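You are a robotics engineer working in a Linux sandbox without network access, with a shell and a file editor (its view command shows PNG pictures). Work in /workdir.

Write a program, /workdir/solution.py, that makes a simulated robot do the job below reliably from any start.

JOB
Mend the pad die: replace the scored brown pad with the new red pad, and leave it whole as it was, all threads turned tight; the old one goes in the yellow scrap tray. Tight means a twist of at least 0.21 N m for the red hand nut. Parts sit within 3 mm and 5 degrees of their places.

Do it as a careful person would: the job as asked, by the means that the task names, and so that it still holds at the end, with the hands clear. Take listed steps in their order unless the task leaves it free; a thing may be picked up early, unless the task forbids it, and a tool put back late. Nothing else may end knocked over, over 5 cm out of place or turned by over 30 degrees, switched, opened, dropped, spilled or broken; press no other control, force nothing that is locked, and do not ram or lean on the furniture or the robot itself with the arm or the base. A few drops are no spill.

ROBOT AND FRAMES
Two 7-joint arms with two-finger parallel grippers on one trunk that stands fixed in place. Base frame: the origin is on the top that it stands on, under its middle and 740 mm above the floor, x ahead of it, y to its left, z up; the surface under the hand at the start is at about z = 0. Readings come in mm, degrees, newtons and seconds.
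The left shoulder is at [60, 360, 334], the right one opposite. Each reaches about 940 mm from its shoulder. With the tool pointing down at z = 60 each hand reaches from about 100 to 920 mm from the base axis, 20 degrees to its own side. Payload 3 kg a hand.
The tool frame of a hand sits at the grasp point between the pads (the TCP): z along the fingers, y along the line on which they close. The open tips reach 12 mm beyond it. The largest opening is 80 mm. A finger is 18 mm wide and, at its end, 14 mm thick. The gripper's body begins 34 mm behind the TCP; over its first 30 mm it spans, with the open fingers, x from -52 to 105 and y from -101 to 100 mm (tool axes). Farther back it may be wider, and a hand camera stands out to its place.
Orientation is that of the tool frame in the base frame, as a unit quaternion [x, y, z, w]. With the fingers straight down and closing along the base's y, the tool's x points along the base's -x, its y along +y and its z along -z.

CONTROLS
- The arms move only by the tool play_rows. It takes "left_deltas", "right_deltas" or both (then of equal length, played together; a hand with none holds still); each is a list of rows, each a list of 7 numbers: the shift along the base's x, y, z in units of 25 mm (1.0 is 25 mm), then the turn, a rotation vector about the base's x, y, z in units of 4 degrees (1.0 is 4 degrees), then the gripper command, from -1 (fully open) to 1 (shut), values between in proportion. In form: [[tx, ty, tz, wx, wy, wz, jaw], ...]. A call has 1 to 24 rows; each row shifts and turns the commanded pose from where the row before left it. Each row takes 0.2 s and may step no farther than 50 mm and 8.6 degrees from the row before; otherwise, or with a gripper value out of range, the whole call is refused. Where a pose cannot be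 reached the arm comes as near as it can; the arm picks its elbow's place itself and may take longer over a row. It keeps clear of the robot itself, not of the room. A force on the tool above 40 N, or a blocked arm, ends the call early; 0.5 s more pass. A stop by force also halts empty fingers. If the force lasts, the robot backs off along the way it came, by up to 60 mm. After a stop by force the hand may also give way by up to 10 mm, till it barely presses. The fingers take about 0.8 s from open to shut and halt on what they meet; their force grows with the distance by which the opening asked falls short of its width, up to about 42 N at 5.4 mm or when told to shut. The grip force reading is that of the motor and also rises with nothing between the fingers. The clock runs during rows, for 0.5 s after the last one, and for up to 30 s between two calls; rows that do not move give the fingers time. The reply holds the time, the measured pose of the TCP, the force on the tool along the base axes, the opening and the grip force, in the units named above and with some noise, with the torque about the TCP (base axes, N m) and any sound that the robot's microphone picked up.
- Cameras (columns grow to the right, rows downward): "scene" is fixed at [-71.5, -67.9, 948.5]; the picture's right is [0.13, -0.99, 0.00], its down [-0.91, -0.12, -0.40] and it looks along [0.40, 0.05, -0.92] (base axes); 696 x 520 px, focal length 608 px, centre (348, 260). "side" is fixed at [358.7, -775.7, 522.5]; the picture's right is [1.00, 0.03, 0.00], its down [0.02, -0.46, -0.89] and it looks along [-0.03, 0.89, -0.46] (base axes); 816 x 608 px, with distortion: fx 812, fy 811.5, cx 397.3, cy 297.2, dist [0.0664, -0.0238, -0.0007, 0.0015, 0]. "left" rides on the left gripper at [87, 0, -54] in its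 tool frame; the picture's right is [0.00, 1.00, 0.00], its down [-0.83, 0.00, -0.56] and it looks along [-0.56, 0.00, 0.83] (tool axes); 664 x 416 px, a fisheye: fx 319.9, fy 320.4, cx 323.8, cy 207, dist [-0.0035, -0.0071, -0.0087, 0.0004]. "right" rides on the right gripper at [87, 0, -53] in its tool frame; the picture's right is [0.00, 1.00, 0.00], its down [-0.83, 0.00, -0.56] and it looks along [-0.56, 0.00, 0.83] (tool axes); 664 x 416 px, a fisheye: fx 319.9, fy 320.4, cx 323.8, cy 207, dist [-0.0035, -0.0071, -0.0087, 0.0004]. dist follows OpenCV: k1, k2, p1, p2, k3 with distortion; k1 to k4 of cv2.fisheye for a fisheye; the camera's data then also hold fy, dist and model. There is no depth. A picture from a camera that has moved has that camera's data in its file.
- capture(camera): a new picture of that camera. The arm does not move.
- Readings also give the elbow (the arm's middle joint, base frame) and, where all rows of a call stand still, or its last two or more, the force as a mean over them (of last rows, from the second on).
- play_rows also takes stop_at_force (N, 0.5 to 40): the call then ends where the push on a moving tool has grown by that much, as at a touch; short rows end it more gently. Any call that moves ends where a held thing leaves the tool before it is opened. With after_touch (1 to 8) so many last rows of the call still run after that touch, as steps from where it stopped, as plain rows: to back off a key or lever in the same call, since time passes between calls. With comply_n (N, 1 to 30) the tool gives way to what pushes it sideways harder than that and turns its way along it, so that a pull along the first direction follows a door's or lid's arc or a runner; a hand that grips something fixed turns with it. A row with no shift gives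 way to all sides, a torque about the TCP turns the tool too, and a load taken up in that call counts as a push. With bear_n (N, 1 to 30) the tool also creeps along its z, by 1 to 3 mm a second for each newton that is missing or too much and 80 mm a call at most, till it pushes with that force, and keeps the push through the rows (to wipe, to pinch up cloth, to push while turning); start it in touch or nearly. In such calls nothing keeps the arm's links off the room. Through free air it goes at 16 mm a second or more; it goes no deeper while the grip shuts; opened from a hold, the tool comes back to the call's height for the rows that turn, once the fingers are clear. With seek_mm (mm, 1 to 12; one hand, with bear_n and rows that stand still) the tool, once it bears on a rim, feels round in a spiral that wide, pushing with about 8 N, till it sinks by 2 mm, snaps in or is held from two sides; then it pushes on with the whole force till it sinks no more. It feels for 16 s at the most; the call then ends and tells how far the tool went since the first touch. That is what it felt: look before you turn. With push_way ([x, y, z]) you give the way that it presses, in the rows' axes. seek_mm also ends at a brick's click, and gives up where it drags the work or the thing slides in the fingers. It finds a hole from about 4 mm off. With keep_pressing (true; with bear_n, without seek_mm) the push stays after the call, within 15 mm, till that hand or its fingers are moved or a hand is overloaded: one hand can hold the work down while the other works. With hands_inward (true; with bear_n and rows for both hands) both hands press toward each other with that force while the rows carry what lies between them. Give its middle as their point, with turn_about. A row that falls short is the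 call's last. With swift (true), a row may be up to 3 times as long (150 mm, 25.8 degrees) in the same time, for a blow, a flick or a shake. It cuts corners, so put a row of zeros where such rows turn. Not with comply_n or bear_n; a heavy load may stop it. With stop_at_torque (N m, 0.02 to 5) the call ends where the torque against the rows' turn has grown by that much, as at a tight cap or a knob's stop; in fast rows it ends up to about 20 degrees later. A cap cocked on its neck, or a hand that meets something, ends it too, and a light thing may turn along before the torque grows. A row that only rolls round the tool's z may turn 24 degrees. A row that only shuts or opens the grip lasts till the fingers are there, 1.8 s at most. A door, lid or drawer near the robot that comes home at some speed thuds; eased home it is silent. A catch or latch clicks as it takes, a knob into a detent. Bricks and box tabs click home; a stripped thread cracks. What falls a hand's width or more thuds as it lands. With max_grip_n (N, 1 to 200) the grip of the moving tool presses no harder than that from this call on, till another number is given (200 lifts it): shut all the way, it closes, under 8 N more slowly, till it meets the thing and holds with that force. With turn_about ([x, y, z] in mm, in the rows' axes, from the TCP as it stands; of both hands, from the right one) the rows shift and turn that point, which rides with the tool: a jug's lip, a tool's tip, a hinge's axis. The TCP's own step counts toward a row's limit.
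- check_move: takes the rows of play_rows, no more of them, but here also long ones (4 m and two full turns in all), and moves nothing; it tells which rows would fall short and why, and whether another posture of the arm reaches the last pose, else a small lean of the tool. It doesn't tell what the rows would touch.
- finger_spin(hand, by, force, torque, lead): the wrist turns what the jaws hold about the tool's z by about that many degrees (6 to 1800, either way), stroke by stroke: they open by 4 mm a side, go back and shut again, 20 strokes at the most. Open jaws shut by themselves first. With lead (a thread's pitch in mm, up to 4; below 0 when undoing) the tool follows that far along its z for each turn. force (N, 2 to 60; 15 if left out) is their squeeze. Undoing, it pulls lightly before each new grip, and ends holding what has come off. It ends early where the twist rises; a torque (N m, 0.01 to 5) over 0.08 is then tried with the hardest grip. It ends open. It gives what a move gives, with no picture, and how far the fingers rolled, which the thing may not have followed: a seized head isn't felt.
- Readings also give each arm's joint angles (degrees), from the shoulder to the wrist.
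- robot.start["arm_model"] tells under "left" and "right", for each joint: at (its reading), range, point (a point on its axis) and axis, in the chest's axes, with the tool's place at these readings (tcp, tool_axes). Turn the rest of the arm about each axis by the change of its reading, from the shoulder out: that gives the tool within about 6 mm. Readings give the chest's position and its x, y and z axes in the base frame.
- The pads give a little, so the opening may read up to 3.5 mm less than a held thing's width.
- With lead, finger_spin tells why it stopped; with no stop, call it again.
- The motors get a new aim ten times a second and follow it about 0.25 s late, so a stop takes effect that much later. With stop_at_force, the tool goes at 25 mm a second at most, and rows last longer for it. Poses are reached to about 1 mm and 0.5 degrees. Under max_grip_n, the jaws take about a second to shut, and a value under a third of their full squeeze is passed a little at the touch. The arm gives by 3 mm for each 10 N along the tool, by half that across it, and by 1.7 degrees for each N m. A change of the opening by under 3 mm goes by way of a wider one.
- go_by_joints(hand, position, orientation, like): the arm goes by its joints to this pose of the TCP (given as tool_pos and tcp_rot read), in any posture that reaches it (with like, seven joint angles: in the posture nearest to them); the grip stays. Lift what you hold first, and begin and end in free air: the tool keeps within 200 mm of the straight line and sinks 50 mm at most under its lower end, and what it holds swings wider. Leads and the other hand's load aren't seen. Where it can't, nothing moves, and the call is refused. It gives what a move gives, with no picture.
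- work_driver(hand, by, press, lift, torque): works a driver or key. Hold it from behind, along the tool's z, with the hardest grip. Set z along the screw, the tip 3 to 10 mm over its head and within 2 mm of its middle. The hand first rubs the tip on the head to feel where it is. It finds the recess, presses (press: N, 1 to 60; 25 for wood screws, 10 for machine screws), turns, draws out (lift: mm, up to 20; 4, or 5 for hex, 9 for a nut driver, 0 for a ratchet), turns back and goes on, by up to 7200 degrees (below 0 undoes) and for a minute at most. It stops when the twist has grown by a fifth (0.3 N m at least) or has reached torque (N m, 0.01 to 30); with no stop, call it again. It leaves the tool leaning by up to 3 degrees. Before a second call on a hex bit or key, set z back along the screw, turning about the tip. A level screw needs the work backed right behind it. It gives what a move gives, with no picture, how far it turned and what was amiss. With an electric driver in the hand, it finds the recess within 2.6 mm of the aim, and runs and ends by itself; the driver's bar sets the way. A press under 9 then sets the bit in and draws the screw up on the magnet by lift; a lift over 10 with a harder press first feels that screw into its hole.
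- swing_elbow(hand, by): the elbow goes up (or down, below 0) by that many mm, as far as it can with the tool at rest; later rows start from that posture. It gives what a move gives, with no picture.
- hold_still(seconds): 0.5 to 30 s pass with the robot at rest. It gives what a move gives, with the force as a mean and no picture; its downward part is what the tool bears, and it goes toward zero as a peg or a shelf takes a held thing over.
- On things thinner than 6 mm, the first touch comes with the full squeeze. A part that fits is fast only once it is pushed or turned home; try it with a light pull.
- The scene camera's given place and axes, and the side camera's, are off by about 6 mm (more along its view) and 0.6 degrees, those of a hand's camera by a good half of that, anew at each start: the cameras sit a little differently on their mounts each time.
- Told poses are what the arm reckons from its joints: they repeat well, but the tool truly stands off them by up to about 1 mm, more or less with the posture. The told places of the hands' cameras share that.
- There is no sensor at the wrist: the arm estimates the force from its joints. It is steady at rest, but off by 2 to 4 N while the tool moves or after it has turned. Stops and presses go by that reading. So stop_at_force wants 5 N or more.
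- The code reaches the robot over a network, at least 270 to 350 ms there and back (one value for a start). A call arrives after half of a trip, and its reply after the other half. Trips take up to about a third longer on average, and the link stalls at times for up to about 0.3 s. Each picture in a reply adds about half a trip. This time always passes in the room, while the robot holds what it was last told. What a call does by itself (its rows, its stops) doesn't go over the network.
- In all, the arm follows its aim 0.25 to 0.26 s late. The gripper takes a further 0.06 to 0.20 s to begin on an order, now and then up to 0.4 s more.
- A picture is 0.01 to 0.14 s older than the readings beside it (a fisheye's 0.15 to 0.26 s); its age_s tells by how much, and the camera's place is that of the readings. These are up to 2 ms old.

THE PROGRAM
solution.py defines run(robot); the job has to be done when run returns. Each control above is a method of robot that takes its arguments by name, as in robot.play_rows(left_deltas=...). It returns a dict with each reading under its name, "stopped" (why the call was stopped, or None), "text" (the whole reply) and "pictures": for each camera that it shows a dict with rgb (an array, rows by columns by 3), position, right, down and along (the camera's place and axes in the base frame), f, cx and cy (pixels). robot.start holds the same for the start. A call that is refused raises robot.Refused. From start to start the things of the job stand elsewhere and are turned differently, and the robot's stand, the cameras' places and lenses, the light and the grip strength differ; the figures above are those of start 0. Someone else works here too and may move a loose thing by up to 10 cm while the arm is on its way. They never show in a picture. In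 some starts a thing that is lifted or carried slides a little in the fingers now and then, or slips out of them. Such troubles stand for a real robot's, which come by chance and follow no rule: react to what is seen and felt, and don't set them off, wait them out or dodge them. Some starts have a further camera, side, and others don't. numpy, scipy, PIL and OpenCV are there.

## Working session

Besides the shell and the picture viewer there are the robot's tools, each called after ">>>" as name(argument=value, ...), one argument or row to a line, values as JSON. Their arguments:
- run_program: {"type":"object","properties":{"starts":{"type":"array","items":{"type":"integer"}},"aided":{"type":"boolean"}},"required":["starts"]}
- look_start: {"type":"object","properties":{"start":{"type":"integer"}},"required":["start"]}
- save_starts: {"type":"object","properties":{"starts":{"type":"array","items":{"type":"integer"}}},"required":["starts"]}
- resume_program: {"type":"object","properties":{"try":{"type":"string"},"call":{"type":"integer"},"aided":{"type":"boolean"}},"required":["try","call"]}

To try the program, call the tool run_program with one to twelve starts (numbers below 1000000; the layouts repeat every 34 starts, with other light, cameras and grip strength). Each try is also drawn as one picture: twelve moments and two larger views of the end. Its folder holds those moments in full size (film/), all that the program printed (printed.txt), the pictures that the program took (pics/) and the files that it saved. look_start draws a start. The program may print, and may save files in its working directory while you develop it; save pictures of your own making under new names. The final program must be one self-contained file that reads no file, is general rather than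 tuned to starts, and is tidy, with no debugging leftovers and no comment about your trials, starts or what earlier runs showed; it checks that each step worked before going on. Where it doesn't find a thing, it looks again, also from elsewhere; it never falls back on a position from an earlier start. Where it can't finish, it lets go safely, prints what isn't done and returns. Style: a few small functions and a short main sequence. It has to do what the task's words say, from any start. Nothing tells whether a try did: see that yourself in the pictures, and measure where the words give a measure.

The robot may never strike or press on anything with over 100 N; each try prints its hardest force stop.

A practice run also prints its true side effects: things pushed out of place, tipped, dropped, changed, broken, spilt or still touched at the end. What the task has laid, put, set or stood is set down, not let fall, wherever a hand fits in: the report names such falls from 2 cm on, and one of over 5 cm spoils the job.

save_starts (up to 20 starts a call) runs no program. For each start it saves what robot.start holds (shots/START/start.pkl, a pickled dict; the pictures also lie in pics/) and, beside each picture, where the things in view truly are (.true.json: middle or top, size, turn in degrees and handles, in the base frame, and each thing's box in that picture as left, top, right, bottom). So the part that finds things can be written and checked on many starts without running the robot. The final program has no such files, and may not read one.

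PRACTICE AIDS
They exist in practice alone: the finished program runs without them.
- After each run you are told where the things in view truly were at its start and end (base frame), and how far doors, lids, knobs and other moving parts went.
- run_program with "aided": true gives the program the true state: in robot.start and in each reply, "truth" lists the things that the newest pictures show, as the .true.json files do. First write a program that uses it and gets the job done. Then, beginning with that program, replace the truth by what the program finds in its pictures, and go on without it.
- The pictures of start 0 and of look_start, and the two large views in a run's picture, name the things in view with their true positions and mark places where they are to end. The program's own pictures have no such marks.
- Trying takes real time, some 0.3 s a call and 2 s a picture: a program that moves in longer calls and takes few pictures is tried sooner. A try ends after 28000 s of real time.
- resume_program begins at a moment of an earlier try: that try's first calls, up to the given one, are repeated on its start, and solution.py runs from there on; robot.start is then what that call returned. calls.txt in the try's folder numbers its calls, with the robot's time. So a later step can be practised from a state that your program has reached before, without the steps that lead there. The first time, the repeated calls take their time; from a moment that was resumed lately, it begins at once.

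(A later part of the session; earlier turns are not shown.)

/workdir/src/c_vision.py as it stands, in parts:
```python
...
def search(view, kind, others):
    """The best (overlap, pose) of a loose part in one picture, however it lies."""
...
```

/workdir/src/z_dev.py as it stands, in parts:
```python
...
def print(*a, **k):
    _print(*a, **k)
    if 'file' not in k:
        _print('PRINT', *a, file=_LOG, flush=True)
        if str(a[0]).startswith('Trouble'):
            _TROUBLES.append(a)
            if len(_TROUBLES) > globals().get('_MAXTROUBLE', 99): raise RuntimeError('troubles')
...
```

>>> run_program(
  starts=[35,38,43,44,45,46,48,50,52,60,65,66],
  aided=true,
)

```text
start 35: the program ran to its end; ended at 831 s after 371 calls; force stops 0; side effects: none; picture: runs/019_start35/film.png
truly, at the start (base frame, mm): new red pad middle [85.0, -102.0, 20.0], turned -153.0 degrees; keeper plate middle [255.0, -60.0, 47.0], turned -90.0 degrees; red hand nut middle [255.0, 26.0, 59.0], turned -90.0 degrees; red hand nut middle [255.0, -146.0, 59.0], turned -90.0 degrees; scored brown pad middle [255.0, -60.0, 48.0], turned -90.0 degrees; yellow scrap tray top [269.0, 118.0, 4.0], turned 172.0 degrees; pad die leaflet middle [500.0, -68.0, 133.0], turned -82.0 degrees; die set-up leaflet middle [524.0, -680.0, 133.0], turned -90.0 degrees; yellow scrap tray middle [269.0, 118.0, 15.0], turned 172.0 degrees
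truly, at the end (base frame, mm): new red pad middle [255.0, -60.0, 48.0], turned -90.0 degrees; keeper plate middle [256.0, -60.0, 47.0], turned -90.0 degrees; red hand nut middle [255.0, 26.0, 59.0], turned 18.0 degrees; red hand nut middle [255.0, -146.0, 59.0], turned -26.0 degrees; scored brown pad middle [270.0, 118.0, 24.0], turned -7.0 degrees; yellow scrap tray top [269.0, 118.0, 4.0], turned 172.0 degrees
The die is mended.

start 38: the program ran to its end; ended at 465 s after 204 calls; force stops 4, the hardest at 55 N; side effects: pd pad is still touched; picture: runs/019_start38/film.png
truly, at the start (base frame, mm): new red pad middle [166.0, -260.0, 20.0], turned -42.0 degrees; keeper plate middle [355.0, -60.0, 47.0], turned -90.0 degrees; red hand nut middle [355.0, 26.0, 59.0], turned -90.0 degrees; red hand nut middle [355.0, -146.0, 59.0], turned -90.0 degrees; scored brown pad middle [355.0, -60.0, 48.0], turned -90.0 degrees; yellow scrap tray top [365.0, 165.0, 4.0], turned -90.0 degrees; pad die leaflet middle [592.0, 62.0, 133.0], turned -86.0 degrees; yellow scrap tray middle [365.0, 165.0, 15.0], turned -90.0 degrees; die set-up leaflet middle [624.0, -680.0, 133.0], turned -90.0 degrees; blue banded die middle [250.0, -430.0, 32.0], turned -90.0 degrees; green banded die middle [250.0, -506.0, 32.0], turned -90.0 degrees
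truly, at the end (base frame, mm): new red pad middle [153.0, -272.0, 20.0], turned -4.0 degrees; keeper plate middle [490.0, -280.0, 5.0], turned 180.0 degrees; red hand nut middle [211.0, 119.0, 7.0], turned 0.0 degrees; red hand nut middle [211.0, -120.0, 7.0], turned -1.0 degrees; scored brown pad middle [367.0, 167.0, 24.0], turned -90.0 degrees; yellow scrap tray top [365.0, 165.0, 4.0], turned -90.0 degrees; blue banded die middle [250.0, -430.0, 32.0], turned -90.0 degrees; green banded die middle [250.0, -506.0, 32.0], turned -90.0 degrees; yellow banded die middle [250.0, -580.0, 32.0], turned -90.0 degrees; green banded die middle [250.0, -641.0, 32.0], turned -90.0 degrees; store rail middle [250.0, -680.0, 12.0], turned -90.0 degrees; blue banded die middle [250.0, -712.0, 32.0], turned -90.0 degrees
Trouble: the red pad sticks.
Trouble: the left arm stopped short: stopped in row 2 (left hand): the force on the tool passed its limit at 42 N (the readings are from after the stop); the commanded pose is now the measured one.
Trouble: the left arm stopped short: stopped in row 2 (left hand): the force on the tool passed its limit at 42 N (the readings are from after the stop); the commanded pose is now the measured one.
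Trouble: the left arm stopped short: stopped in row 2 (left hand): the force on the tool passed its limit at 51 N (the readings are from after the stop); the commanded pose is now the measured one.
Trouble: the left arm stopped short: stopped in row 2 (left hand): the force on the tool passed its limit at 55 N (the readings are from after the stop); the commanded pose is now the measured one.
DEV STOP troubles

start 43: the program ran to its end; ended at 378 s after 161 calls; force stops 0; side effects: none; picture: runs/019_start43/film.png
truly, at the start (base frame, mm): new red pad middle [234.0, -254.0, 20.0], turned -100.0 degrees; keeper plate middle [355.0, -10.0, 47.0], turned -90.0 degrees; red hand nut middle [355.0, 76.0, 59.0], turned -90.0 degrees; red hand nut middle [355.0, -96.0, 59.0], turned -90.0 degrees; scored brown pad middle [355.0, -10.0, 48.0], turned -90.0 degrees; yellow scrap tray top [312.0, 162.0, 4.0], turned 18.0 degrees; pad die leaflet middle [589.0, 123.0, 133.0], turned -100.0 degrees; yellow scrap tray middle [312.0, 162.0, 15.0], turned 18.0 degrees; blue banded die middle [250.0, -380.0, 32.0], turned -90.0 degrees; die set-up leaflet middle [624.0, -630.0, 133.0], turned -90.0 degrees
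truly, at the end (base frame, mm): new red pad middle [234.0, -254.0, 20.0], turned -100.0 degrees; keeper plate middle [454.0, -48.0, 5.0], turned -83.0 degrees; red hand nut middle [175.0, 80.0, 7.0], turned 1.0 degrees; red hand nut middle [211.0, -80.0, 7.0], turned -1.0 degrees; scored brown pad middle [355.0, -10.0, 48.0], turned -90.0 degrees; yellow scrap tray top [312.0, 162.0, 4.0], turned 18.0 degrees
Trouble: the keeper plate left the fingers.
Trouble: no hand has a clear way with the keeper plate.
Trouble: no hand has a clear way with the keeper plate.
Trouble: no hand has a clear way with the keeper plate.
Trouble: no hand has a clear way with the keeper plate.
DEV STOP troubles

start 44: the program ran to its end; ended at 354 s after 159 calls; force stops 0; side effects: pd keeper is still touched; picture: runs/019_start44/film.png
truly, at the start (base frame, mm): new red pad middle [189.0, -203.0, 20.0], turned 7.0 degrees; keeper plate middle [255.0, -60.0, 47.0], turned -90.0 degrees; red hand nut middle [255.0, 26.0, 59.0], turned -90.0 degrees; red hand nut middle [255.0, -146.0, 59.0], turned -90.0 degrees; scored brown pad middle [255.0, -60.0, 48.0], turned -90.0 degrees; yellow scrap tray top [265.0, 165.0, 4.0], turned -90.0 degrees; pad die leaflet middle [507.0, -31.0, 133.0], turned -88.0 degrees; die set-up leaflet middle [524.0, -680.0, 133.0], turned -90.0 degrees; yellow scrap tray middle [265.0, 165.0, 15.0], turned -90.0 degrees
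truly, at the end (base frame, mm): new red pad middle [189.0, -203.0, 20.0], turned 7.0 degrees; keeper plate middle [425.0, 327.0, 224.0], turned -90.0 degrees; red hand nut middle [140.0, 160.0, 7.0], turned 45.0 degrees; red hand nut middle [280.0, -281.0, 7.0], turned 23.0 degrees; scored brown pad middle [255.0, -60.0, 48.0], turned -90.0 degrees; yellow scrap tray top [265.0, 165.0, 4.0], turned -90.0 degrees; yellow scrap tray middle [265.0, 165.0, 15.0], turned -90.0 degrees; pad die leaflet middle [507.0, -31.0, 133.0], turned -88.0 degrees
DEV STOP stopped in row 6 (left hand): the arm was blocked; the commanded pose is now the measured one

start 45: the program ran to its end; ended at 797 s after 283 calls; force stops 0; side effects: pd worn is still touched; picture: runs/019_start45/film.png
truly, at the start (base frame, mm): new red pad middle [451.0, 83.0, 20.0], turned 10.0 degrees; keeper plate middle [355.0, 40.0, 47.0], turned -90.0 degrees; red hand nut middle [355.0, 126.0, 59.0], turned -90.0 degrees; red hand nut middle [355.0, -46.0, 59.0], turned -90.0 degrees; scored brown pad middle [355.0, 40.0, 48.0], turned -90.0 degrees; yellow scrap tray top [324.0, 218.0, 4.0], turned -147.0 degrees; pad die leaflet middle [618.0, 61.0, 133.0], turned -89.0 degrees; yellow scrap tray middle [324.0, 218.0, 15.0], turned -147.0 degrees
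truly, at the end (base frame, mm): new red pad middle [451.0, 83.0, 20.0], turned 10.0 degrees; keeper plate middle [350.0, -239.0, 5.0], turned -90.0 degrees; red hand nut middle [210.0, 80.0, 7.0], turned 1.0 degrees; red hand nut middle [244.0, -120.0, 7.0], turned 1.0 degrees; scored brown pad middle [175.0, 203.0, 52.0], turned -90.0 degrees; yellow scrap tray top [324.0, 218.0, 4.0], turned -147.0 degrees; yellow scrap tray middle [324.0, 218.0, 15.0], turned -147.0 degrees
Trouble: the brown pad does not go down into its place.
Trouble: the brown pad does not go down into its place.
Trouble: the brown pad does not go down into its place.
Trouble: the brown pad does not go down into its place.
Trouble: the brown pad does not go down into its place.
DEV STOP troubles

start 46: the program ran to its end; ended at 779 s after 332 calls; force stops 0; side effects: none; picture: runs/019_start46/film.png
truly, at the start (base frame, mm): new red pad middle [442.0, -72.0, 20.0], turned 59.0 degrees; keeper plate middle [355.0, -10.0, 47.0], turned -90.0 degrees; red hand nut middle [355.0, 76.0, 59.0], turned -90.0 degrees; red hand nut middle [355.0, -96.0, 59.0], turned -90.0 degrees; scored brown pad middle [355.0, -10.0, 48.0], turned -90.0 degrees; yellow scrap tray top [365.0, 215.0, 4.0], turned -90.0 degrees; pad die leaflet middle [617.0, 30.0, 133.0], turned -94.0 degrees; yellow scrap tray middle [365.0, 215.0, 15.0], turned -90.0 degrees
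truly, at the end (base frame, mm): new red pad middle [355.0, -10.0, 48.0], turned 90.0 degrees; keeper plate middle [355.0, -10.0, 47.0], turned -90.0 degrees; red hand nut middle [355.0, 76.0, 59.0], turned -71.0 degrees; red hand nut middle [355.0, -96.0, 59.0], turned 17.0 degrees; scored brown pad middle [367.0, 215.0, 24.0], turned -90.0 degrees; yellow scrap tray top [365.0, 215.0, 4.0], turned -90.0 degrees
The die is mended.

start 48: the program ran to its end; ended at 833 s after 370 calls; force stops 0; side effects: none; picture: runs/019_start48/film.png
truly, at the start (base frame, mm): new red pad middle [288.0, -199.0, 20.0], turned -139.0 degrees; keeper plate middle [305.0, -10.0, 47.0], turned -90.0 degrees; red hand nut middle [305.0, 76.0, 59.0], turned -90.0 degrees; red hand nut middle [305.0, -96.0, 59.0], turned -90.0 degrees; scored brown pad middle [305.0, -10.0, 48.0], turned -90.0 degrees; yellow scrap tray top [315.0, 215.0, 4.0], turned -90.0 degrees; pad die leaflet middle [487.0, -131.0, 133.0], turned -87.0 degrees; yellow scrap tray middle [315.0, 215.0, 15.0], turned -90.0 degrees
truly, at the end (base frame, mm): new red pad middle [305.0, -10.0, 48.0], turned -90.0 degrees; keeper plate middle [305.0, -9.0, 47.0], turned -90.0 degrees; red hand nut middle [305.0, 76.0, 59.0], turned -22.0 degrees; red hand nut middle [305.0, -96.0, 59.0], turned -25.0 degrees; scored brown pad middle [313.0, 218.0, 24.0], turned -92.0 degrees; yellow scrap tray top [315.0, 215.0, 4.0], turned -90.0 degrees
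The die is mended.

start 50: the program ran to its end; ended at 762 s after 335 calls; force stops 0; side effects: none; picture: runs/019_start50/film.png
truly, at the start (base frame, mm): new red pad middle [224.0, -101.0, 20.0], turned -38.0 degrees; keeper plate middle [355.0, 90.0, 47.0], turned -90.0 degrees; red hand nut middle [355.0, 176.0, 59.0], turned -90.0 degrees; red hand nut middle [355.0, 4.0, 59.0], turned -90.0 degrees; scored brown pad middle [355.0, 90.0, 48.0], turned -90.0 degrees; yellow scrap tray top [365.0, 315.0, 4.0], turned -90.0 degrees; pad die leaflet middle [571.0, -20.0, 133.0], turned -88.0 degrees; yellow scrap tray middle [365.0, 315.0, 15.0], turned -90.0 degrees
truly, at the end (base frame, mm): new red pad middle [355.0, 90.0, 48.0], turned -90.0 degrees; keeper plate middle [355.0, 89.0, 47.0], turned -90.0 degrees; red hand nut middle [355.0, 176.0, 59.0], turned -66.0 degrees; red hand nut middle [355.0, 4.0, 59.0], turned -22.0 degrees; scored brown pad middle [367.0, 314.0, 24.0], turned -90.0 degrees; yellow scrap tray top [365.0, 315.0, 4.0], turned -90.0 degrees
The die is mended.

start 52: the program ran to its end; ended at 801 s after 362 calls; force stops 0; side effects: none; picture: runs/019_start52/film.png
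truly, at the start (base frame, mm): new red pad middle [109.0, -45.0, 20.0], turned 19.0 degrees; keeper plate middle [305.0, 90.0, 47.0], turned -90.0 degrees; red hand nut middle [305.0, 176.0, 59.0], turned -90.0 degrees; red hand nut middle [305.0, 4.0, 59.0], turned -90.0 degrees; scored brown pad middle [305.0, 90.0, 48.0], turned -90.0 degrees; yellow scrap tray top [278.0, 262.0, 4.0], turned 14.0 degrees; pad die leaflet middle [530.0, 24.0, 133.0], turned -92.0 degrees; yellow scrap tray middle [278.0, 262.0, 15.0], turned 14.0 degrees
truly, at the end (base frame, mm): new red pad middle [305.0, 90.0, 48.0], turned 90.0 degrees; keeper plate middle [305.0, 91.0, 47.0], turned -90.0 degrees; red hand nut middle [305.0, 176.0, 59.0], turned -24.0 degrees; red hand nut middle [305.0, 4.0, 59.0], turned 23.0 degrees; scored brown pad middle [277.0, 264.0, 24.0], turned 14.0 degrees; yellow scrap tray top [278.0, 262.0, 4.0], turned 14.0 degrees
The die is mended.

start 60: the program ran to its end; ended at 762 s after 334 calls; force stops 0; side effects: none; picture: runs/019_start60/film.png
truly, at the start (base frame, mm): new red pad middle [454.0, -143.0, 20.0], turned -72.0 degrees; keeper plate middle [355.0, -60.0, 47.0], turned -90.0 degrees; red hand nut middle [355.0, 26.0, 59.0], turned -90.0 degrees; red hand nut middle [355.0, -146.0, 59.0], turned -90.0 degrees; scored brown pad middle [355.0, -60.0, 48.0], turned -90.0 degrees; yellow scrap tray top [365.0, 165.0, 4.0], turned -90.0 degrees; pad die leaflet middle [622.0, -20.0, 133.0], turned -88.0 degrees; yellow scrap tray middle [365.0, 165.0, 15.0], turned -90.0 degrees; blue banded die middle [250.0, -430.0, 32.0], turned -90.0 degrees; green banded die middle [250.0, -506.0,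 32.0], turned -90.0 degrees; die set-up leaflet middle [624.0, -680.0, 133.0], turned -90.0 degrees
truly, at the end (base frame, mm): new red pad middle [355.0, -60.0, 48.0], turned -90.0 degrees; keeper plate middle [356.0, -59.0, 47.0], turned -90.0 degrees; red hand nut middle [355.0, 26.0, 59.0], turned -70.0 degrees; red hand nut middle [355.0, -146.0, 59.0], turned -26.0 degrees; scored brown pad middle [365.0, 170.0, 24.0], turned -90.0 degrees; yellow scrap tray top [365.0, 165.0, 4.0], turned -90.0 degrees
The die is mended.

start 65: the program ran to its end; ended at 788 s after 338 calls; force stops 0; side effects: none; picture: runs/019_start65/film.png
truly, at the start (base frame, mm): new red pad middle [299.0, -130.0, 20.0], turned 73.0 degrees; keeper plate middle [305.0, 90.0, 47.0], turned -90.0 degrees; red hand nut middle [305.0, 176.0, 59.0], turned -90.0 degrees; red hand nut middle [305.0, 4.0, 59.0], turned -90.0 degrees; scored brown pad middle [305.0, 90.0, 48.0], turned -90.0 degrees; yellow scrap tray top [182.0, 43.0, 4.0], turned -6.0 degrees; pad die leaflet middle [537.0, 181.0, 133.0], turned -88.0 degrees
truly, at the end (base frame, mm): new red pad middle [305.0, 90.0, 48.0], turned 90.0 degrees; keeper plate middle [305.0, 90.0, 47.0], turned -90.0 degrees; red hand nut middle [305.0, 176.0, 59.0], turned -24.0 degrees; red hand nut middle [305.0, 4.0, 59.0], turned 19.0 degrees; scored brown pad middle [185.0, 44.0, 24.0], turned -7.0 degrees; yellow scrap tray top [182.0, 43.0, 4.0], turned -6.0 degrees
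The die is mended.

start 66: the program ran to its end; ended at 339 s after 151 calls; force stops 0; side effects: none; picture: runs/019_start66/film.png
truly, at the start (base frame, mm): new red pad middle [235.0, -201.0, 20.0], turned 99.0 degrees; keeper plate middle [355.0, 40.0, 47.0], turned -90.0 degrees; red hand nut middle [355.0, 126.0, 59.0], turned -90.0 degrees; red hand nut middle [355.0, -46.0, 59.0], turned -90.0 degrees; scored brown pad middle [355.0, 40.0, 48.0], turned -90.0 degrees; yellow scrap tray top [232.0, 10.0, 4.0], turned 57.0 degrees; pad die leaflet middle [553.0, -11.0, 133.0], turned -90.0 degrees; blue banded die middle [250.0, -330.0, 32.0], turned -90.0 degrees; green banded die middle [250.0, -406.0, 32.0], turned -90.0 degrees; die set-up leaflet middle [624.0, -580.0, 133.0], turned -90.0 degrees; yellow banded die middle [250.0, -480.0, 32.0], turned -90.0 degrees; green banded die middle [250.0, -541.0, 32.0], turned -90.0 degrees
truly, at the end (base frame, mm): new red pad middle [235.0, -201.0, 20.0], turned 99.0 degrees; keeper plate middle [355.0, 40.0, 47.0], turned -90.0 degrees; red hand nut middle [245.0, 201.0, 7.0], turned -180.0 degrees; red hand nut middle [350.0, -200.0, 7.0], turned -1.0 degrees; scored brown pad middle [355.0, 40.0, 48.0], turned -90.0 degrees; yellow scrap tray top [232.0, 10.0, 4.0], turned 57.0 degrees
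Trouble: no hand has a clear way with the keeper plate.
Trouble: no hand has a clear way with the keeper plate.
Trouble: no hand has a clear way with the keeper plate.
Trouble: no hand has a clear way with the keeper plate.
Trouble: no hand has a clear way with the keeper plate.
DEV STOP troubles
```

```bash
cd /workdir; tail -42 runs/019_start38/log.txt | cut -c1-330
```

```text
      seen_at red pad [ 162.5 -261.6   20. ] y137.5 t0.0 ov 0.92 ERR [-3.5 -1.6 -0. ] y-0.5 truetilt 0 (0.1s)
      seen_at left nut [209.8 120.7   7. ] y-91.8 t0.0 ov 0.92 ERR [-1.2  1.7  0. ] y-1.8 truetilt 0 (0.1s)
      seen_at right nut [ 209.1 -119.8    7. ] y-88.0 t0.0 ov 0.90 ERR [-1.9  0.2  0. ] y3.0 truetilt 0 (0.1s)
      seen_at brown pad [366.3 166.9  24. ] y-90.6 t0.0 ov 0.97 ERR [-0.7 -0.1  0. ] y-0.6 truetilt 0 (0.0s)
      seen_at keeper plate [ 490.3 -283.3    5. ] y179.3 t0.0 ov 0.95 ERR [ 0.3 -3.3  0. ] y-0.7 truetilt 0 (0.1s)
      choose None (0.4s)
184 check ['left'] every row is in reach
185 check ['left'] every row is in reach
      choose red pad left grasp [-22.   0.  13.] y45.0 t30.0 goal [ 280. -280.   20.] y-90.2 t0.0 (5.5s)
186 t431 go_by_ l 0  [ 329.8 -111.7  329.6] [-105.2    0.2   -0. ] o 38.4 F [-2  0  1] e [ 99 291] q [ 54   0   6 119   0  61 -45] 
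187 t436 play_r l 18  [ 178.8 -275.3   93.1] [-177.3  -30.    -0. ] o 73.4 F [-2  2  3] e [183 121] q [  57   41   18   98   22   52 -120] 
188 capture left
      seen_at red pad [ 166.4 -259.8   20. ] y138.4 t0.0 ov 0.98 ERR [ 0.4  0.2 -0. ] y0.4 truetilt 0 (0.1s)
189 check ['left'] every row is in reach
190 check ['left'] every row is in reach
      choose red pad left grasp [-22.   0.  13.] y45.0 t30.0 goal [ 280. -280.   20.] y-90.2 t0.0 (5.1s)
191 t446 play_r l 6  [ 182.6 -274.4   93.4] [-176.8  -30.    -0. ] o 73.4 F [-2  2  2] e [181 121] q [  58   41   17   98   23   52 -120] 
192 capture left
      seen_at red pad [ 165.9 -260.3   20. ] y138.1 t0.0 ov 0.98 ERR [-0.1 -0.3 -0. ] y0.1 truetilt 0 (0.1s)
193 t451 play_r l 17 {'stop_at_force': 6} [ 182.7 -274.6   33. ] [-176.8  -30.    -0. ] o 73.4 F [-1 -1  1] e [192 102] q [  58   48   17   96   22   48 -122] 
194 capture left
      seen_at red pad [ 165.5 -260.5   20. ] y138.2 t0.0 ov 0.98 ERR [-0.5 -0.5 -0. ] y0.2 truetilt 0 (0.1s)
195 t453 play_r l 2  [ 184.6 -274.1   33.3] [-177.3  -29.8    0.1] o 24.0 F [ 3 -2  0] e [192 102] q [  58   49   17   95   21   48 -122] 
196 t455 play_r l 10 {'stop_at_force': 20} [ 184.6 -274.2   33.3] [-178.1  -29.9   -0.2] o 23.5 F [2 1 1] e [193 101] q [  58   49   17   95   20   50 -122] ["stopped in row 3 (left hand): the force on the tool changed by as much as was asked; the commanded pose now lies on the row's line, as far along as the tool got"]
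PRINT Trouble: the red pad sticks.
197 check ['left'] every row is in reach
      choose red pad left grasp [-22.   0.  13.] y0.0 t30.0 goal [ 280. -280.   20.] y-90.2 t0.0 (0.0s)
198 t457 play_r l 24  [ 184.5 -274.2   33.3] [-178.7  -30.    -0.5] o 23.3 F [1 1 0] e [194 101] q [  58   49   17   94   20   50 -122] ['stops so far: 1, the hardest at 42 N', 'stopped in row 2 (left hand): the force on the tool passed its limit at 42 N (the readings are from after the stop); the commanded pose is now the measu
PRINT Trouble: the left arm stopped short: stopped in row 2 (left hand): the force on the tool passed its limit at 42 N (the readings are from after the stop); the commanded pose is now the measured one.
199 check ['left'] every row is in reach
      choose red pad left grasp [-22.   0.  13.] y0.0 t30.0 goal [ 280. -280.   20.] y-90.2 t0.0 (0.0s)
200 t460 play_r l 24  [ 184.5 -274.2   33.4] [-179.5  -30.    -0.8] o 23.0 F [1 0 0] e [194 100] q [  58   50   18   94   19   51 -123] ['stops so far: 2, the hardest at 42 N', 'stopped in row 2 (left hand): the force on the tool passed its limit at 42 N (the readings are from after the stop); the commanded pose is now the measu
PRINT Trouble: the left arm stopped short: stopped in row 2 (left hand): the force on the tool passed its limit at 42 N (the readings are from after the stop); the commanded pose is now the measured one.
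201 check ['left'] every row is in reach
      choose red pad left grasp [-22.   0.  13.] y0.0 t30.0 goal [ 280. -280.   20.] y-90.2 t0.0 (0.0s)
202 t462 play_r l 24  [ 184.  -274.3   35.9] [179.6 -30.1  -1.1] o 22.6 F [1 1 2] e [195 100] q [  58   50   18   93   18   52 -123] ['stops so far: 3, the hardest at 51 N', 'stopped in row 2 (left hand): the force on the tool passed its limit at 51 N (the readings are from after the stop); the commanded pose is now the measured
PRINT Trouble: the left arm stopped short: stopped in row 2 (left hand): the force on the tool passed its limit at 51 N (the readings are from after the stop); the commanded pose is now the measured one.
203 check ['left'] every row is in reach
      choose red pad left grasp [-22.   0.  13.] y0.0 t30.0 goal [ 280. -280.   20.] y-90.2 t0.0 (0.0s)
204 t464 play_r l 24  [ 183.9 -274.3   38.1] [178.8 -30.1  -1.1] o 22.1 F [1 1 3] e [196 101] q [  57   50   18   93   18   53 -123] ['stops so far: 4, the hardest at 55 N', 'stopped in row 2 (left hand): the force on the tool passed its limit at 55 N (the readings are from after the stop); the commanded pose is now the measured
PRINT Trouble: the left arm stopped short: stopped in row 2 (left hand): the force on the tool passed its limit at 55 N (the readings are from after the stop); the commanded pose is now the measured one.
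PRINT DEV STOP troubles
```

View /workdir/runs/019_start38/film.png

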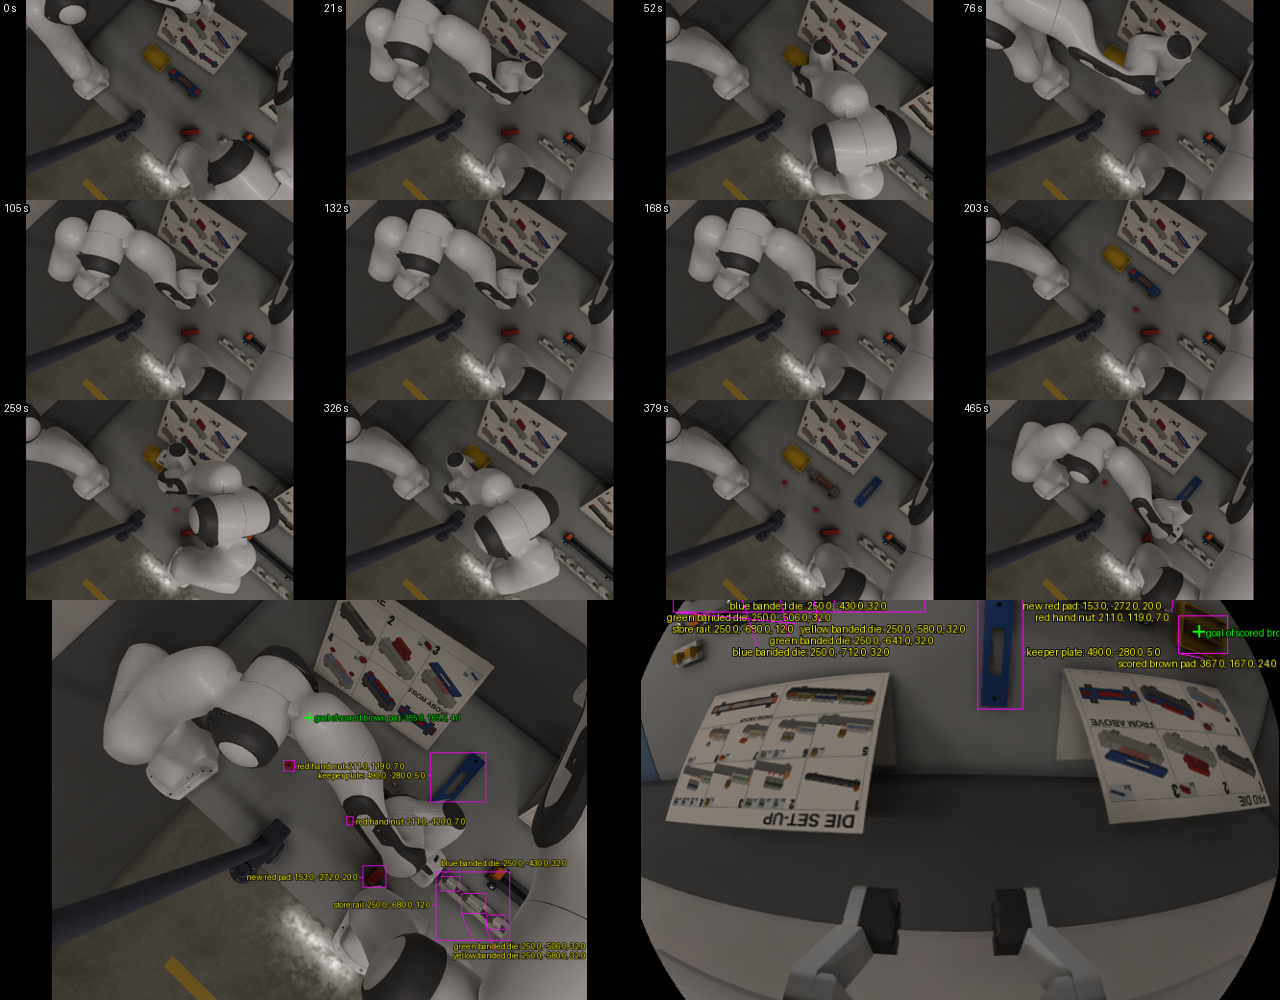

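```bash
cd /workdir && grep -n "=====" runs/019_start43/log.txt; awk '/===== set_aside \[.keeper/,0' runs/019_start43/log.txt | cut -c1-400 | head -48
```

```text
1:===== find_die []
31:===== set_aside ['right nut']
102:===== set_aside ['left nut']
170:===== set_aside ['keeper plate']
===== set_aside ['keeper plate']
140 t332 play_r r 13  [329.8 109.7 329.5] [105.1   0.1   0.2] o 38.5 F [ 0  1 -2] e [  99 -292] q [ 52  -1   8 120   0  61 -45] 
141 t334 go_by_ r 0  [ 509.2 -360.7  499.6] [-0.2  0.   0. ] o 38.5 F [1 0 0] e [  31 -360] q [  0 -20   0 115   0  85   0] 
142 capture scene
      search_leaflet 0.36 [495.6 145.4   0. ] y-9.0 t0.0 (0.8s)
      seen_at scrap tray [312.  163.7  15. ] y17.8 t0.0 ov 0.96 (0.1s)
      seen_at red pad [ 233.7 -254.    20. ] y79.7 t0.0 ov 0.95 ERR [-0.3 -0.   0. ] y-0.3 truetilt 0 (0.1s)
      seen_at left nut [173.1  80.3   7. ] y-89.3 t0.0 ov 0.90 ERR [-1.9  0.3  0. ] y-0.3 truetilt 0 (0.1s)
      seen_at right nut [209.5 -79.6   7. ] y-91.9 t0.0 ov 0.88 ERR [-1.5  0.4  0. ] y-0.9 truetilt 0 (0.1s)
143 check ['right'] every row is in reach
144 check ['right'] every row is in reach
      choose keeper plate right grasp [0. 0. 9.] y180.0 t0.0 goal [ 490. -240.    5.] y-89.9 t0.0 (0.0s)
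145 t340 go_by_ r 0  [329.9 110.2 329.4] [105.2   0.2   0. ] o 38.5 F [-1 -1  0] e [  99 -291] q [ 53  -1   7 120   0  61 -45] 
146 t344 play_r r 11  [354.7 -10.3 116.5] [90.2 -0.3  0.2] o 68.2 F [1 0 0] e [ 140 -259] q [ 54   9  -4 146   2  26 -42] 
147 capture right
      seen_at keeper plate [354.7  -9.3  47. ] y-89.9 t0.0 ov 0.95 ERR [-0.3  0.7 -0. ] y0.1 truetilt 0 (0.1s)
148 t349 play_r r 17 {'stop_at_force': 6} [355.6  -9.9  56. ] [90.   0.2 -0.1] o 68.2 F [ 0  0 -1] e [ 171 -219] q [ 53  19  -3 144   2  17 -42] 
149 capture right
      seen_at keeper plate [354.5  -9.2  47. ] y-90.0 t0.0 ov 0.98 ERR [-0.5  0.8 -0. ] y0.0 truetilt 0 (0.1s)
150 t352 play_r r 2  [355.4  -9.9  56. ] [90.   0.2  0. ] o 47.6 F [-2 -1 -1] e [ 171 -219] q [ 53  19  -3 144   2  17 -42] 
151 t355 play_r r 10 {'stop_at_force': 20} [355.3 -10.4  95.8] [90.   0.2 -0.1] o 47.6 F [ 3  0 -1] e [ 151 -246] q [ 53  12  -3 145   1  23 -41] 
152 capture right
      check_hold keeper plate in tool [ 0.3 -0.  -8.9] y-180.0 t0.5 ov 0.95 ERR [ 0.   1.6 -0.1] y0.0 truetilt 0 (0.1s)
153 check ['right'] every row is in reach
      choose keeper plate right grasp [ 0.2 -0.   8.9] y180.0 t0.5 goal [ 490. -240.    5.] y-89.9 t0.0 (0.0s)
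154 t360 play_r r 23  [ 432.8 -103.7  159. ] [90.   0.2  0. ] o 0.0 F [-1  0  1] e [ 134 -308] q [ 44   2  -9 146   0  32 -56] ['stopped in row 11 (right hand): the held thing left the tool; the commanded pose is now the measured one']
PRINT Trouble: the keeper plate left the fingers.
155 t361 play_r r 2  [ 432.2 -103.   158.9] [90.1  0.1  0.1] o 11.9 F [-1  0  0] e [ 134 -307] q [ 44   2  -9 146   0  32 -56] 
156 t365 play_r r 12  [330.5 109.5 330.5] [105.    0.1   0.1] o 11.9 F [1 0 1] e [  99 -292] q [ 54  -1   6 120   0  61 -45] 
157 t368 go_by_ r 0  [ 509.9 -360.8  500. ] [-0.1  0.   0.1] o 11.9 F [1 0 1] e [  32 -361] q [  0 -20   0 115   0  85   0] 
158 capture scene
      search_leaflet 0.37 [513.4 142.3   0. ] y-5.0 t0.0 (0.7s)
      seen_at scrap tray [312.1 163.7  15. ] y17.8 t0.0 ov 0.96 (0.1s)
      seen_at red pad [ 233.7 -254.    20. ] y79.9 t0.0 ov 0.95 ERR [-0.3 -0.   0. ] y-0.1 truetilt 0 (0.1s)
      seen_at left nut [173.   80.5   7. ] y-89.1 t0.0 ov 0.90 ERR [-2.   0.5  0. ] y-0.1 truetilt 0 (0.1s)
      seen_at right nut [209.5 -79.6   7. ] y-90.6 t0.0 ov 0.88 ERR [-1.5  0.4  0. ] y0.4 truetilt 0 (0.1s)
      seen_at keeper plate [453.7 -46.7   5. ] y96.8 t0.0 ov 0.94 ERR [-0.3  1.3  0. ] y-0.2 truetilt 180 (0.2s)
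      choose None (0.2s)
      choose None (0.2s)
PRINT Trouble: no hand has a clear way with the keeper plate.
159 capture scene
      search_leaflet 0.37 [513.4 142.3   0. ] y-5.0 t0.0 (0.8s)
      seen_at scrap tray [312.  163.8  15. ] y17.8 t0.0 ov 0.96 (0.1s)
      seen_at red pad [ 233.7 -254.    20. ] y79.7 t0.0 ov 0.95 ERR [-0.3 -0.   0. ] y-0.3 truetilt 0 (0.1s)
      seen_at left nut [173.2  80.5   7. ] y-88.9 t0.0 ov 0.91 ERR [-1.8  0.5  0. ] y0.1 truetilt 0 (0.1s)
      seen_at right nut [209.7 -79.6   7. ] y-90.7 t0.0 ov 0.88 ERR [-1.3  0.4  0. ] y0.3 truetilt 0 (0.1s)
      seen_at keeper plate [453.8 -46.8   5. ] y96.8 t0.0 ov 0.93 ERR [-0.2  1.2  0. ] y-0.2 truetilt 180 (0.1s)
      choose None (0.2s)
```

View /workdir/runs/019_start43/film.png

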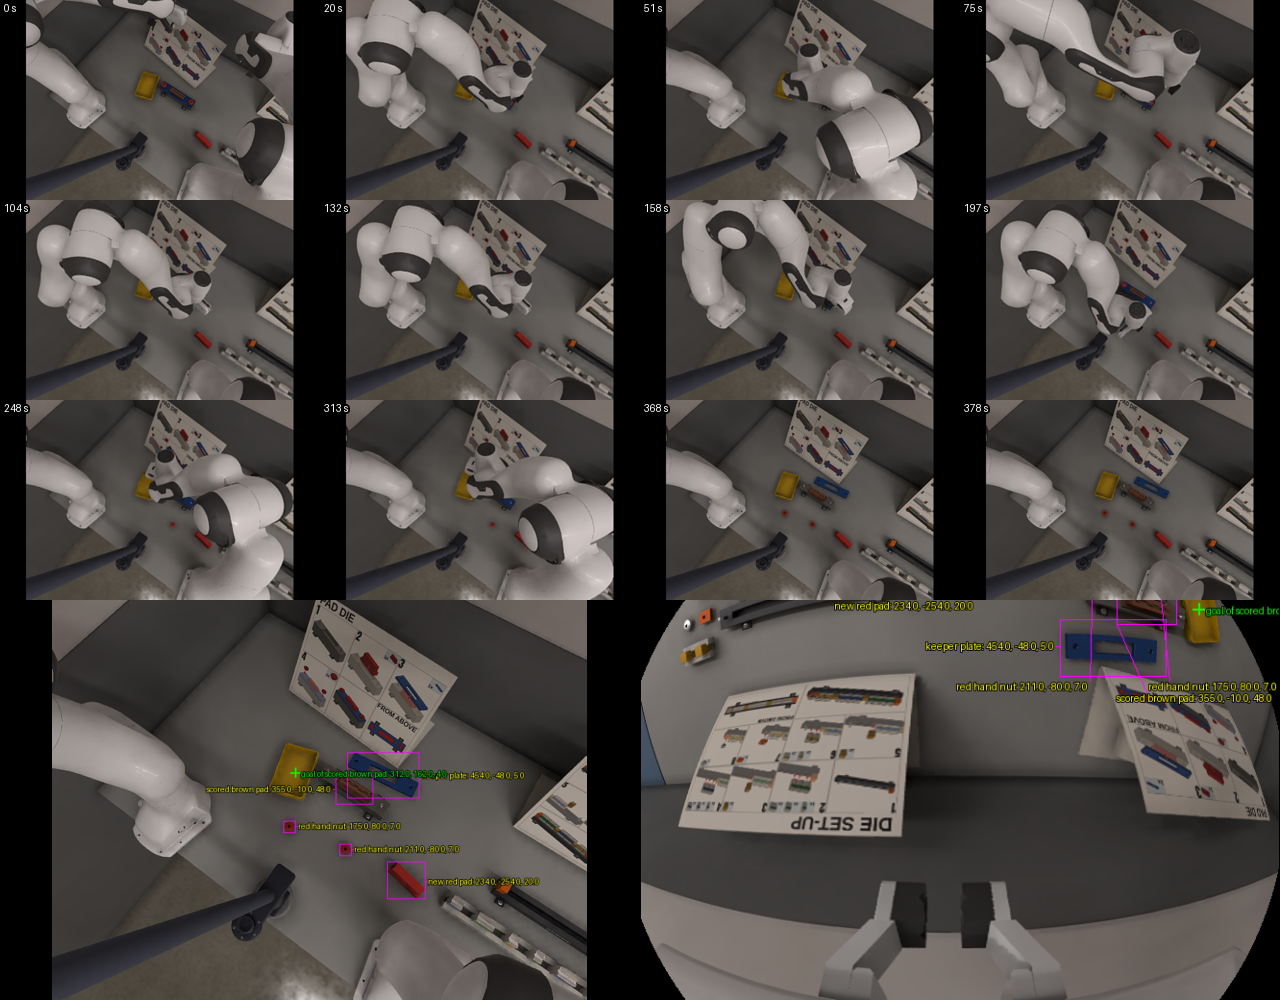

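```bash
cd /workdir && tail -22 runs/019_start44/log.txt | cut -c1-300 | grep -v "^left_\|^right_\|^chest"; echo ------45; awk '/===== scrap/,0' runs/019_start45/log.txt | cut -c1-300 | head -36;  echo -----66; awk '/===== set_aside \[.keeper/,0' runs/019_start66/log.txt | cut -c1-250 | head -14
```

```text
left joints allow a turn about the tool's z of: [170.0, -250.0]
the left forearm leant on something, up to 24 N
stops so far: 1
stopped in row 6 (left hand): the arm was blocked; the commanded pose is now the measured one
PRINT DEV STOP stopped in row 6 (left hand): the arm was blocked; the commanded pose is now the measured one
------45
===== scrap ['brown pad']
159 t363 play_r l 12  [ 330.1 -109.9  329.6] [-104.8   -0.2    0. ] o 57.6 F [ 0  0 -1] e [ 99 292] q [ 57  -1   3 120   0  61 -45] 
160 t366 go_by_ l 0  [509.8 360.  499.7] [-0.2 -0.  -0.1] o 57.6 F [ 3 -4 -2] e [ 32 361] q [  0 -20   0 115   0  85   0] 
161 capture scene
      search_leaflet 0.37 [526.3  59.8   0. ] y-0.0 t0.0 (0.8s)
      seen_at scrap tray [324.6 219.7  15. ] y33.4 t0.0 ov 0.97 (0.1s)
      seen_at red pad [452.2  82.3  20. ] y9.6 t0.0 ov 0.97 ERR [ 1.2 -0.7  0. ] y-0.4 truetilt 0 (0.1s)
      seen_at left nut [208.5  79.4   7. ] y-89.8 t0.0 ov 0.95 ERR [-1.5 -0.6  0. ] y-0.8 truetilt 0 (0.1s)
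      seen_at right nut [ 242.4 -122.2    7. ] y-89.1 t0.0 ov 0.94 ERR [-1.6 -2.2  0. ] y-0.1 truetilt 0 (0.1s)
      seen_at keeper plate [ 349.9 -242.6    5. ] y-90.2 t0.0 ov 0.95 ERR [-0.1 -3.6  0. ] y-0.2 truetilt 0 (0.1s)
162 check ['right'] every row is in reach
163 check ['right'] every row is in reach
      choose brown pad right grasp [ 0.  0. 13.] y180.0 t0.0 goal [324.6 219.7  24. ] y-146.6 t0.0 (0.0s)
164 t372 go_by_ r 0  [329.8 109.8 329.3] [105.3   0.1  -0.1] o 38.2 F [-1 -2 -2] e [  98 -292] q [ 53  -1   7 120   0  61 -45] 
165 t375 play_r r 11  [355.3  40.7 121.5] [89.8  0.1  0.1] o 42.3 F [-2  0 -2] e [ 147 -236] q [ 56  13  -3 138   1  29 -37] 
166 capture right
      seen_at brown pad [353.8  40.1  48. ] y-91.2 t0.0 ov 0.99 ERR [-1.2  0.1  0. ] y-1.2 truetilt 0 (0.1s)
167 t380 play_r r 17 {'stop_at_force': 6} [354.3  40.7  61.1] [88.8  0.1  0.1] o 42.3 F [2 0 0] e [ 171 -201] q [ 56  22  -2 137   2  21 -36] 
168 capture right
      seen_at brown pad [354.5  32.8  48. ] y-91.3 t0.0 ov 0.91 ERR [-0.5 -7.2  0. ] y-1.3 truetilt 0 (0.1s)
169 t382 play_r r 3  [354.7  39.9 120.9] [88.7 -0.1 -0.1] o 42.3 F [ 3  0 -2] e [ 147 -237] q [ 56  13  -2 138   1  29 -36] 
170 check ['right'] every row is in reach
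171 check ['right'] every row is in reach
      choose brown pad right grasp [ 0.  0. 13.] y180.0 t0.0 goal [324.6 219.7  24. ] y-146.6 t0.0 (0.0s)
172 t385 play_r r 6  [353.4  41.3 120.9] [88.9 -0.1 -0.1] o 42.3 F [ 4 -1 -2] e [ 147 -237] q [ 56  13  -2 138   1  29 -36] 
173 capture right
      seen_at brown pad [353.5  40.2  48. ] y-90.9 t0.0 ov 1.00 ERR [-1.5  0.2  0. ] y-0.9 truetilt 0 (0.1s)
174 t390 play_r r 16 {'stop_at_force': 6} [353.1  40.6  61.4] [89.4 -0.1 -0.1] o 42.3 F [-2  1  2] e [ 173 -203] q [ 55  22  -1 137   1  21 -36] 
175 capture right
      seen_at brown pad [354.4  40.9  48. ] y-91.5 t0.0 ov 0.99 ERR [-0.6  0.9  0. ] y-1.5 truetilt 0 (0.1s)
176 t392 play_r r 2  [354.6  40.5  61.9] [89.5 -0.1 -0.2] o 21.8 F [2 1 1] e [ 173 -203] q [ 55  22  -1 137   1  21 -36] 
177 t395 play_r r 10 {'stop_at_force': 20} [353.1  40.1 101.4] [89.4 -0.1  0.1] o 21.8 F [ 1  1 -1] e [ 156 -227] q [ 54  16  -1 138   0  26 -36] 
178 capture right
      check_hold brown pad in tool [ -1.9  -0.  -10.8] y-180.0 t1.4 ov 0.98 ERR [ 0.1 -2.2  2.6] y-0.6 truetilt 0 (0.0s)
179 check ['right'] every row is in reach
      choose brown pad right grasp [-2.1 -0.  10.8] y180.0 t1.4 goal [324.6 219.7  24. ] y-146.6 t0.0 (0.0s)
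-----66
===== set_aside ['keeper plate']
145 t327 play_r r 12  [331.2 109.8 329.6] [104.8  -0.4   0.2] o 38.3 F [-1  0  1] e [  99 -292] q [ 53  -1   7 120   1  61 -45] 
146 t330 go_by_ r 0  [ 510.  -359.1  500. ] [0.2 0.1 0.1] o 38.3 F [-3 -1 -1] e [  32 -360] q [  0 -20   0 115   0  85   0] 
147 capture scene
      search_leaflet 0.38 [456.  -10.2   0. ] y-0.0 t0.0 (0.8s)
      seen_at scrap tray [233.7  11.6  15. ] y57.5 t0.0 ov 0.94 (0.1s)
      seen_at red pad [ 236.3 -196.8   20. ] y98.7 t0.0 ov 0.96 ERR [1.3 4.2 0. ] y-0.3 truetilt 0 (0.1s)
      seen_at left nut [246.5 199.6   7. ] y-89.7 t0.0 ov 0.92 ERR [ 1.5 -1.4  0. ] y0.3 truetilt 0 (0.1s)
      seen_at right nut [ 350.2 -195.2    7. ] y-91.6 t0.0 ov 0.90 ERR [0.2 4.8 0. ] y-0.6 truetilt 0 (0.1s)
      choose None (0.0s)
      choose None (0.0s)
PRINT Trouble: no hand has a clear way with the keeper plate.
148 capture scene
      search_leaflet 0.38 [456.  -10.2   0. ] y-0.0 t0.0 (0.8s)
```

```bash
cd /workdir && python - <<'E'
import re,glob
for f in sorted(glob.glob('runs/019*/log.txt')):
    out=[]
    for l in open(f):
        if 'check_hold' in l:
            m=re.search(r'check_hold (\w+ \w+) in tool \[(.*?)\] y(\S+) t(\S+) ov (\S+)(?: ERR \[(.*?)\] y(\S+) truetilt (\d+))?',l)
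            p=list(map(float,m[2].split())); e=list(map(float,m[6].split())) if m[6] else [0,0,0]
            nom={'nut':-7.5,'plate':-9,'pad':-13}[m[1].split()[1]]
            if abs(p[2]-nom)>2 or float(m[4])>3 or max(map(abs,e))>2.2 or int(m[8] or 0)>2 or float(m[5])<0.8: out.append('   %s %s t%s ov%s err%s tt%s'%(m[1],p,m[4],m[5],e,m[8]))
    print(f); print('\n'.join(out[:6]))
E
```

```text
runs/019_start35/log.txt
   keeper plate [0.0, -0.0, -14.3] t0.3 ov0.94 err[-0.4, -0.9, 0.2] tt0
   right nut [0.0, -0.0, -11.6] t0.3 ov0.91 err[0.8, -0.4, 0.2] tt1
runs/019_start38/log.txt

runs/019_start43/log.txt

runs/019_start44/log.txt
   right nut [-0.0, 0.0, -8.4] t3.3 ov0.88 err[1.1, 0.4, 0.1] tt3
runs/019_start45/log.txt
   brown pad [-1.9, -0.0, -10.8] t1.4 ov0.98 err[0.1, -2.2, 2.6] tt0
   brown pad [-1.8, -0.0, -10.3] t2.2 ov0.98 err[-1.3, -0.4, 3.5] tt2
   brown pad [-1.7, -0.0, -9.9] t2.5 ov0.97 err[-1.2, -1.3, 4.0] tt1
   brown pad [-1.5, -0.0, -10.0] t2.6 ov0.96 err[-0.5, -1.2, 3.2] tt1
   brown pad [-1.4, -0.0, -10.0] t3.1 ov0.97 err[-0.1, -2.0, 3.8] tt0
   brown pad [-1.5, -0.0, -9.8] t3.8 ov0.97 err[0.4, -1.6, 3.8] tt1
runs/019_start46/log.txt

runs/019_start48/log.txt

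runs/019_start50/log.txt

runs/019_start52/log.txt
   red pad [18.5, 0.0, -17.9] t14.3 ov0.98 err[-0.6, -0.5, 0.3] tt0
   red pad [18.6, 0.0, -18.6] t15.0 ov0.98 err[-0.5, -0.4, -0.3] tt1
runs/019_start60/log.txt
   right nut [0.0, -0.0, -6.8] t7.2 ov0.88 err[0.3, 0.4, -0.1] tt0
   right nut [-0.0, -0.0, -7.5] t1.1 ov0.87 err[-0.2, -0.4, -0.4] tt7
   brown pad [-1.6, -0.0, -10.5] t1.3 ov0.98 err[-0.3, -1.4, 2.4] tt1
runs/019_start65/log.txt

runs/019_start66/log.txt
```

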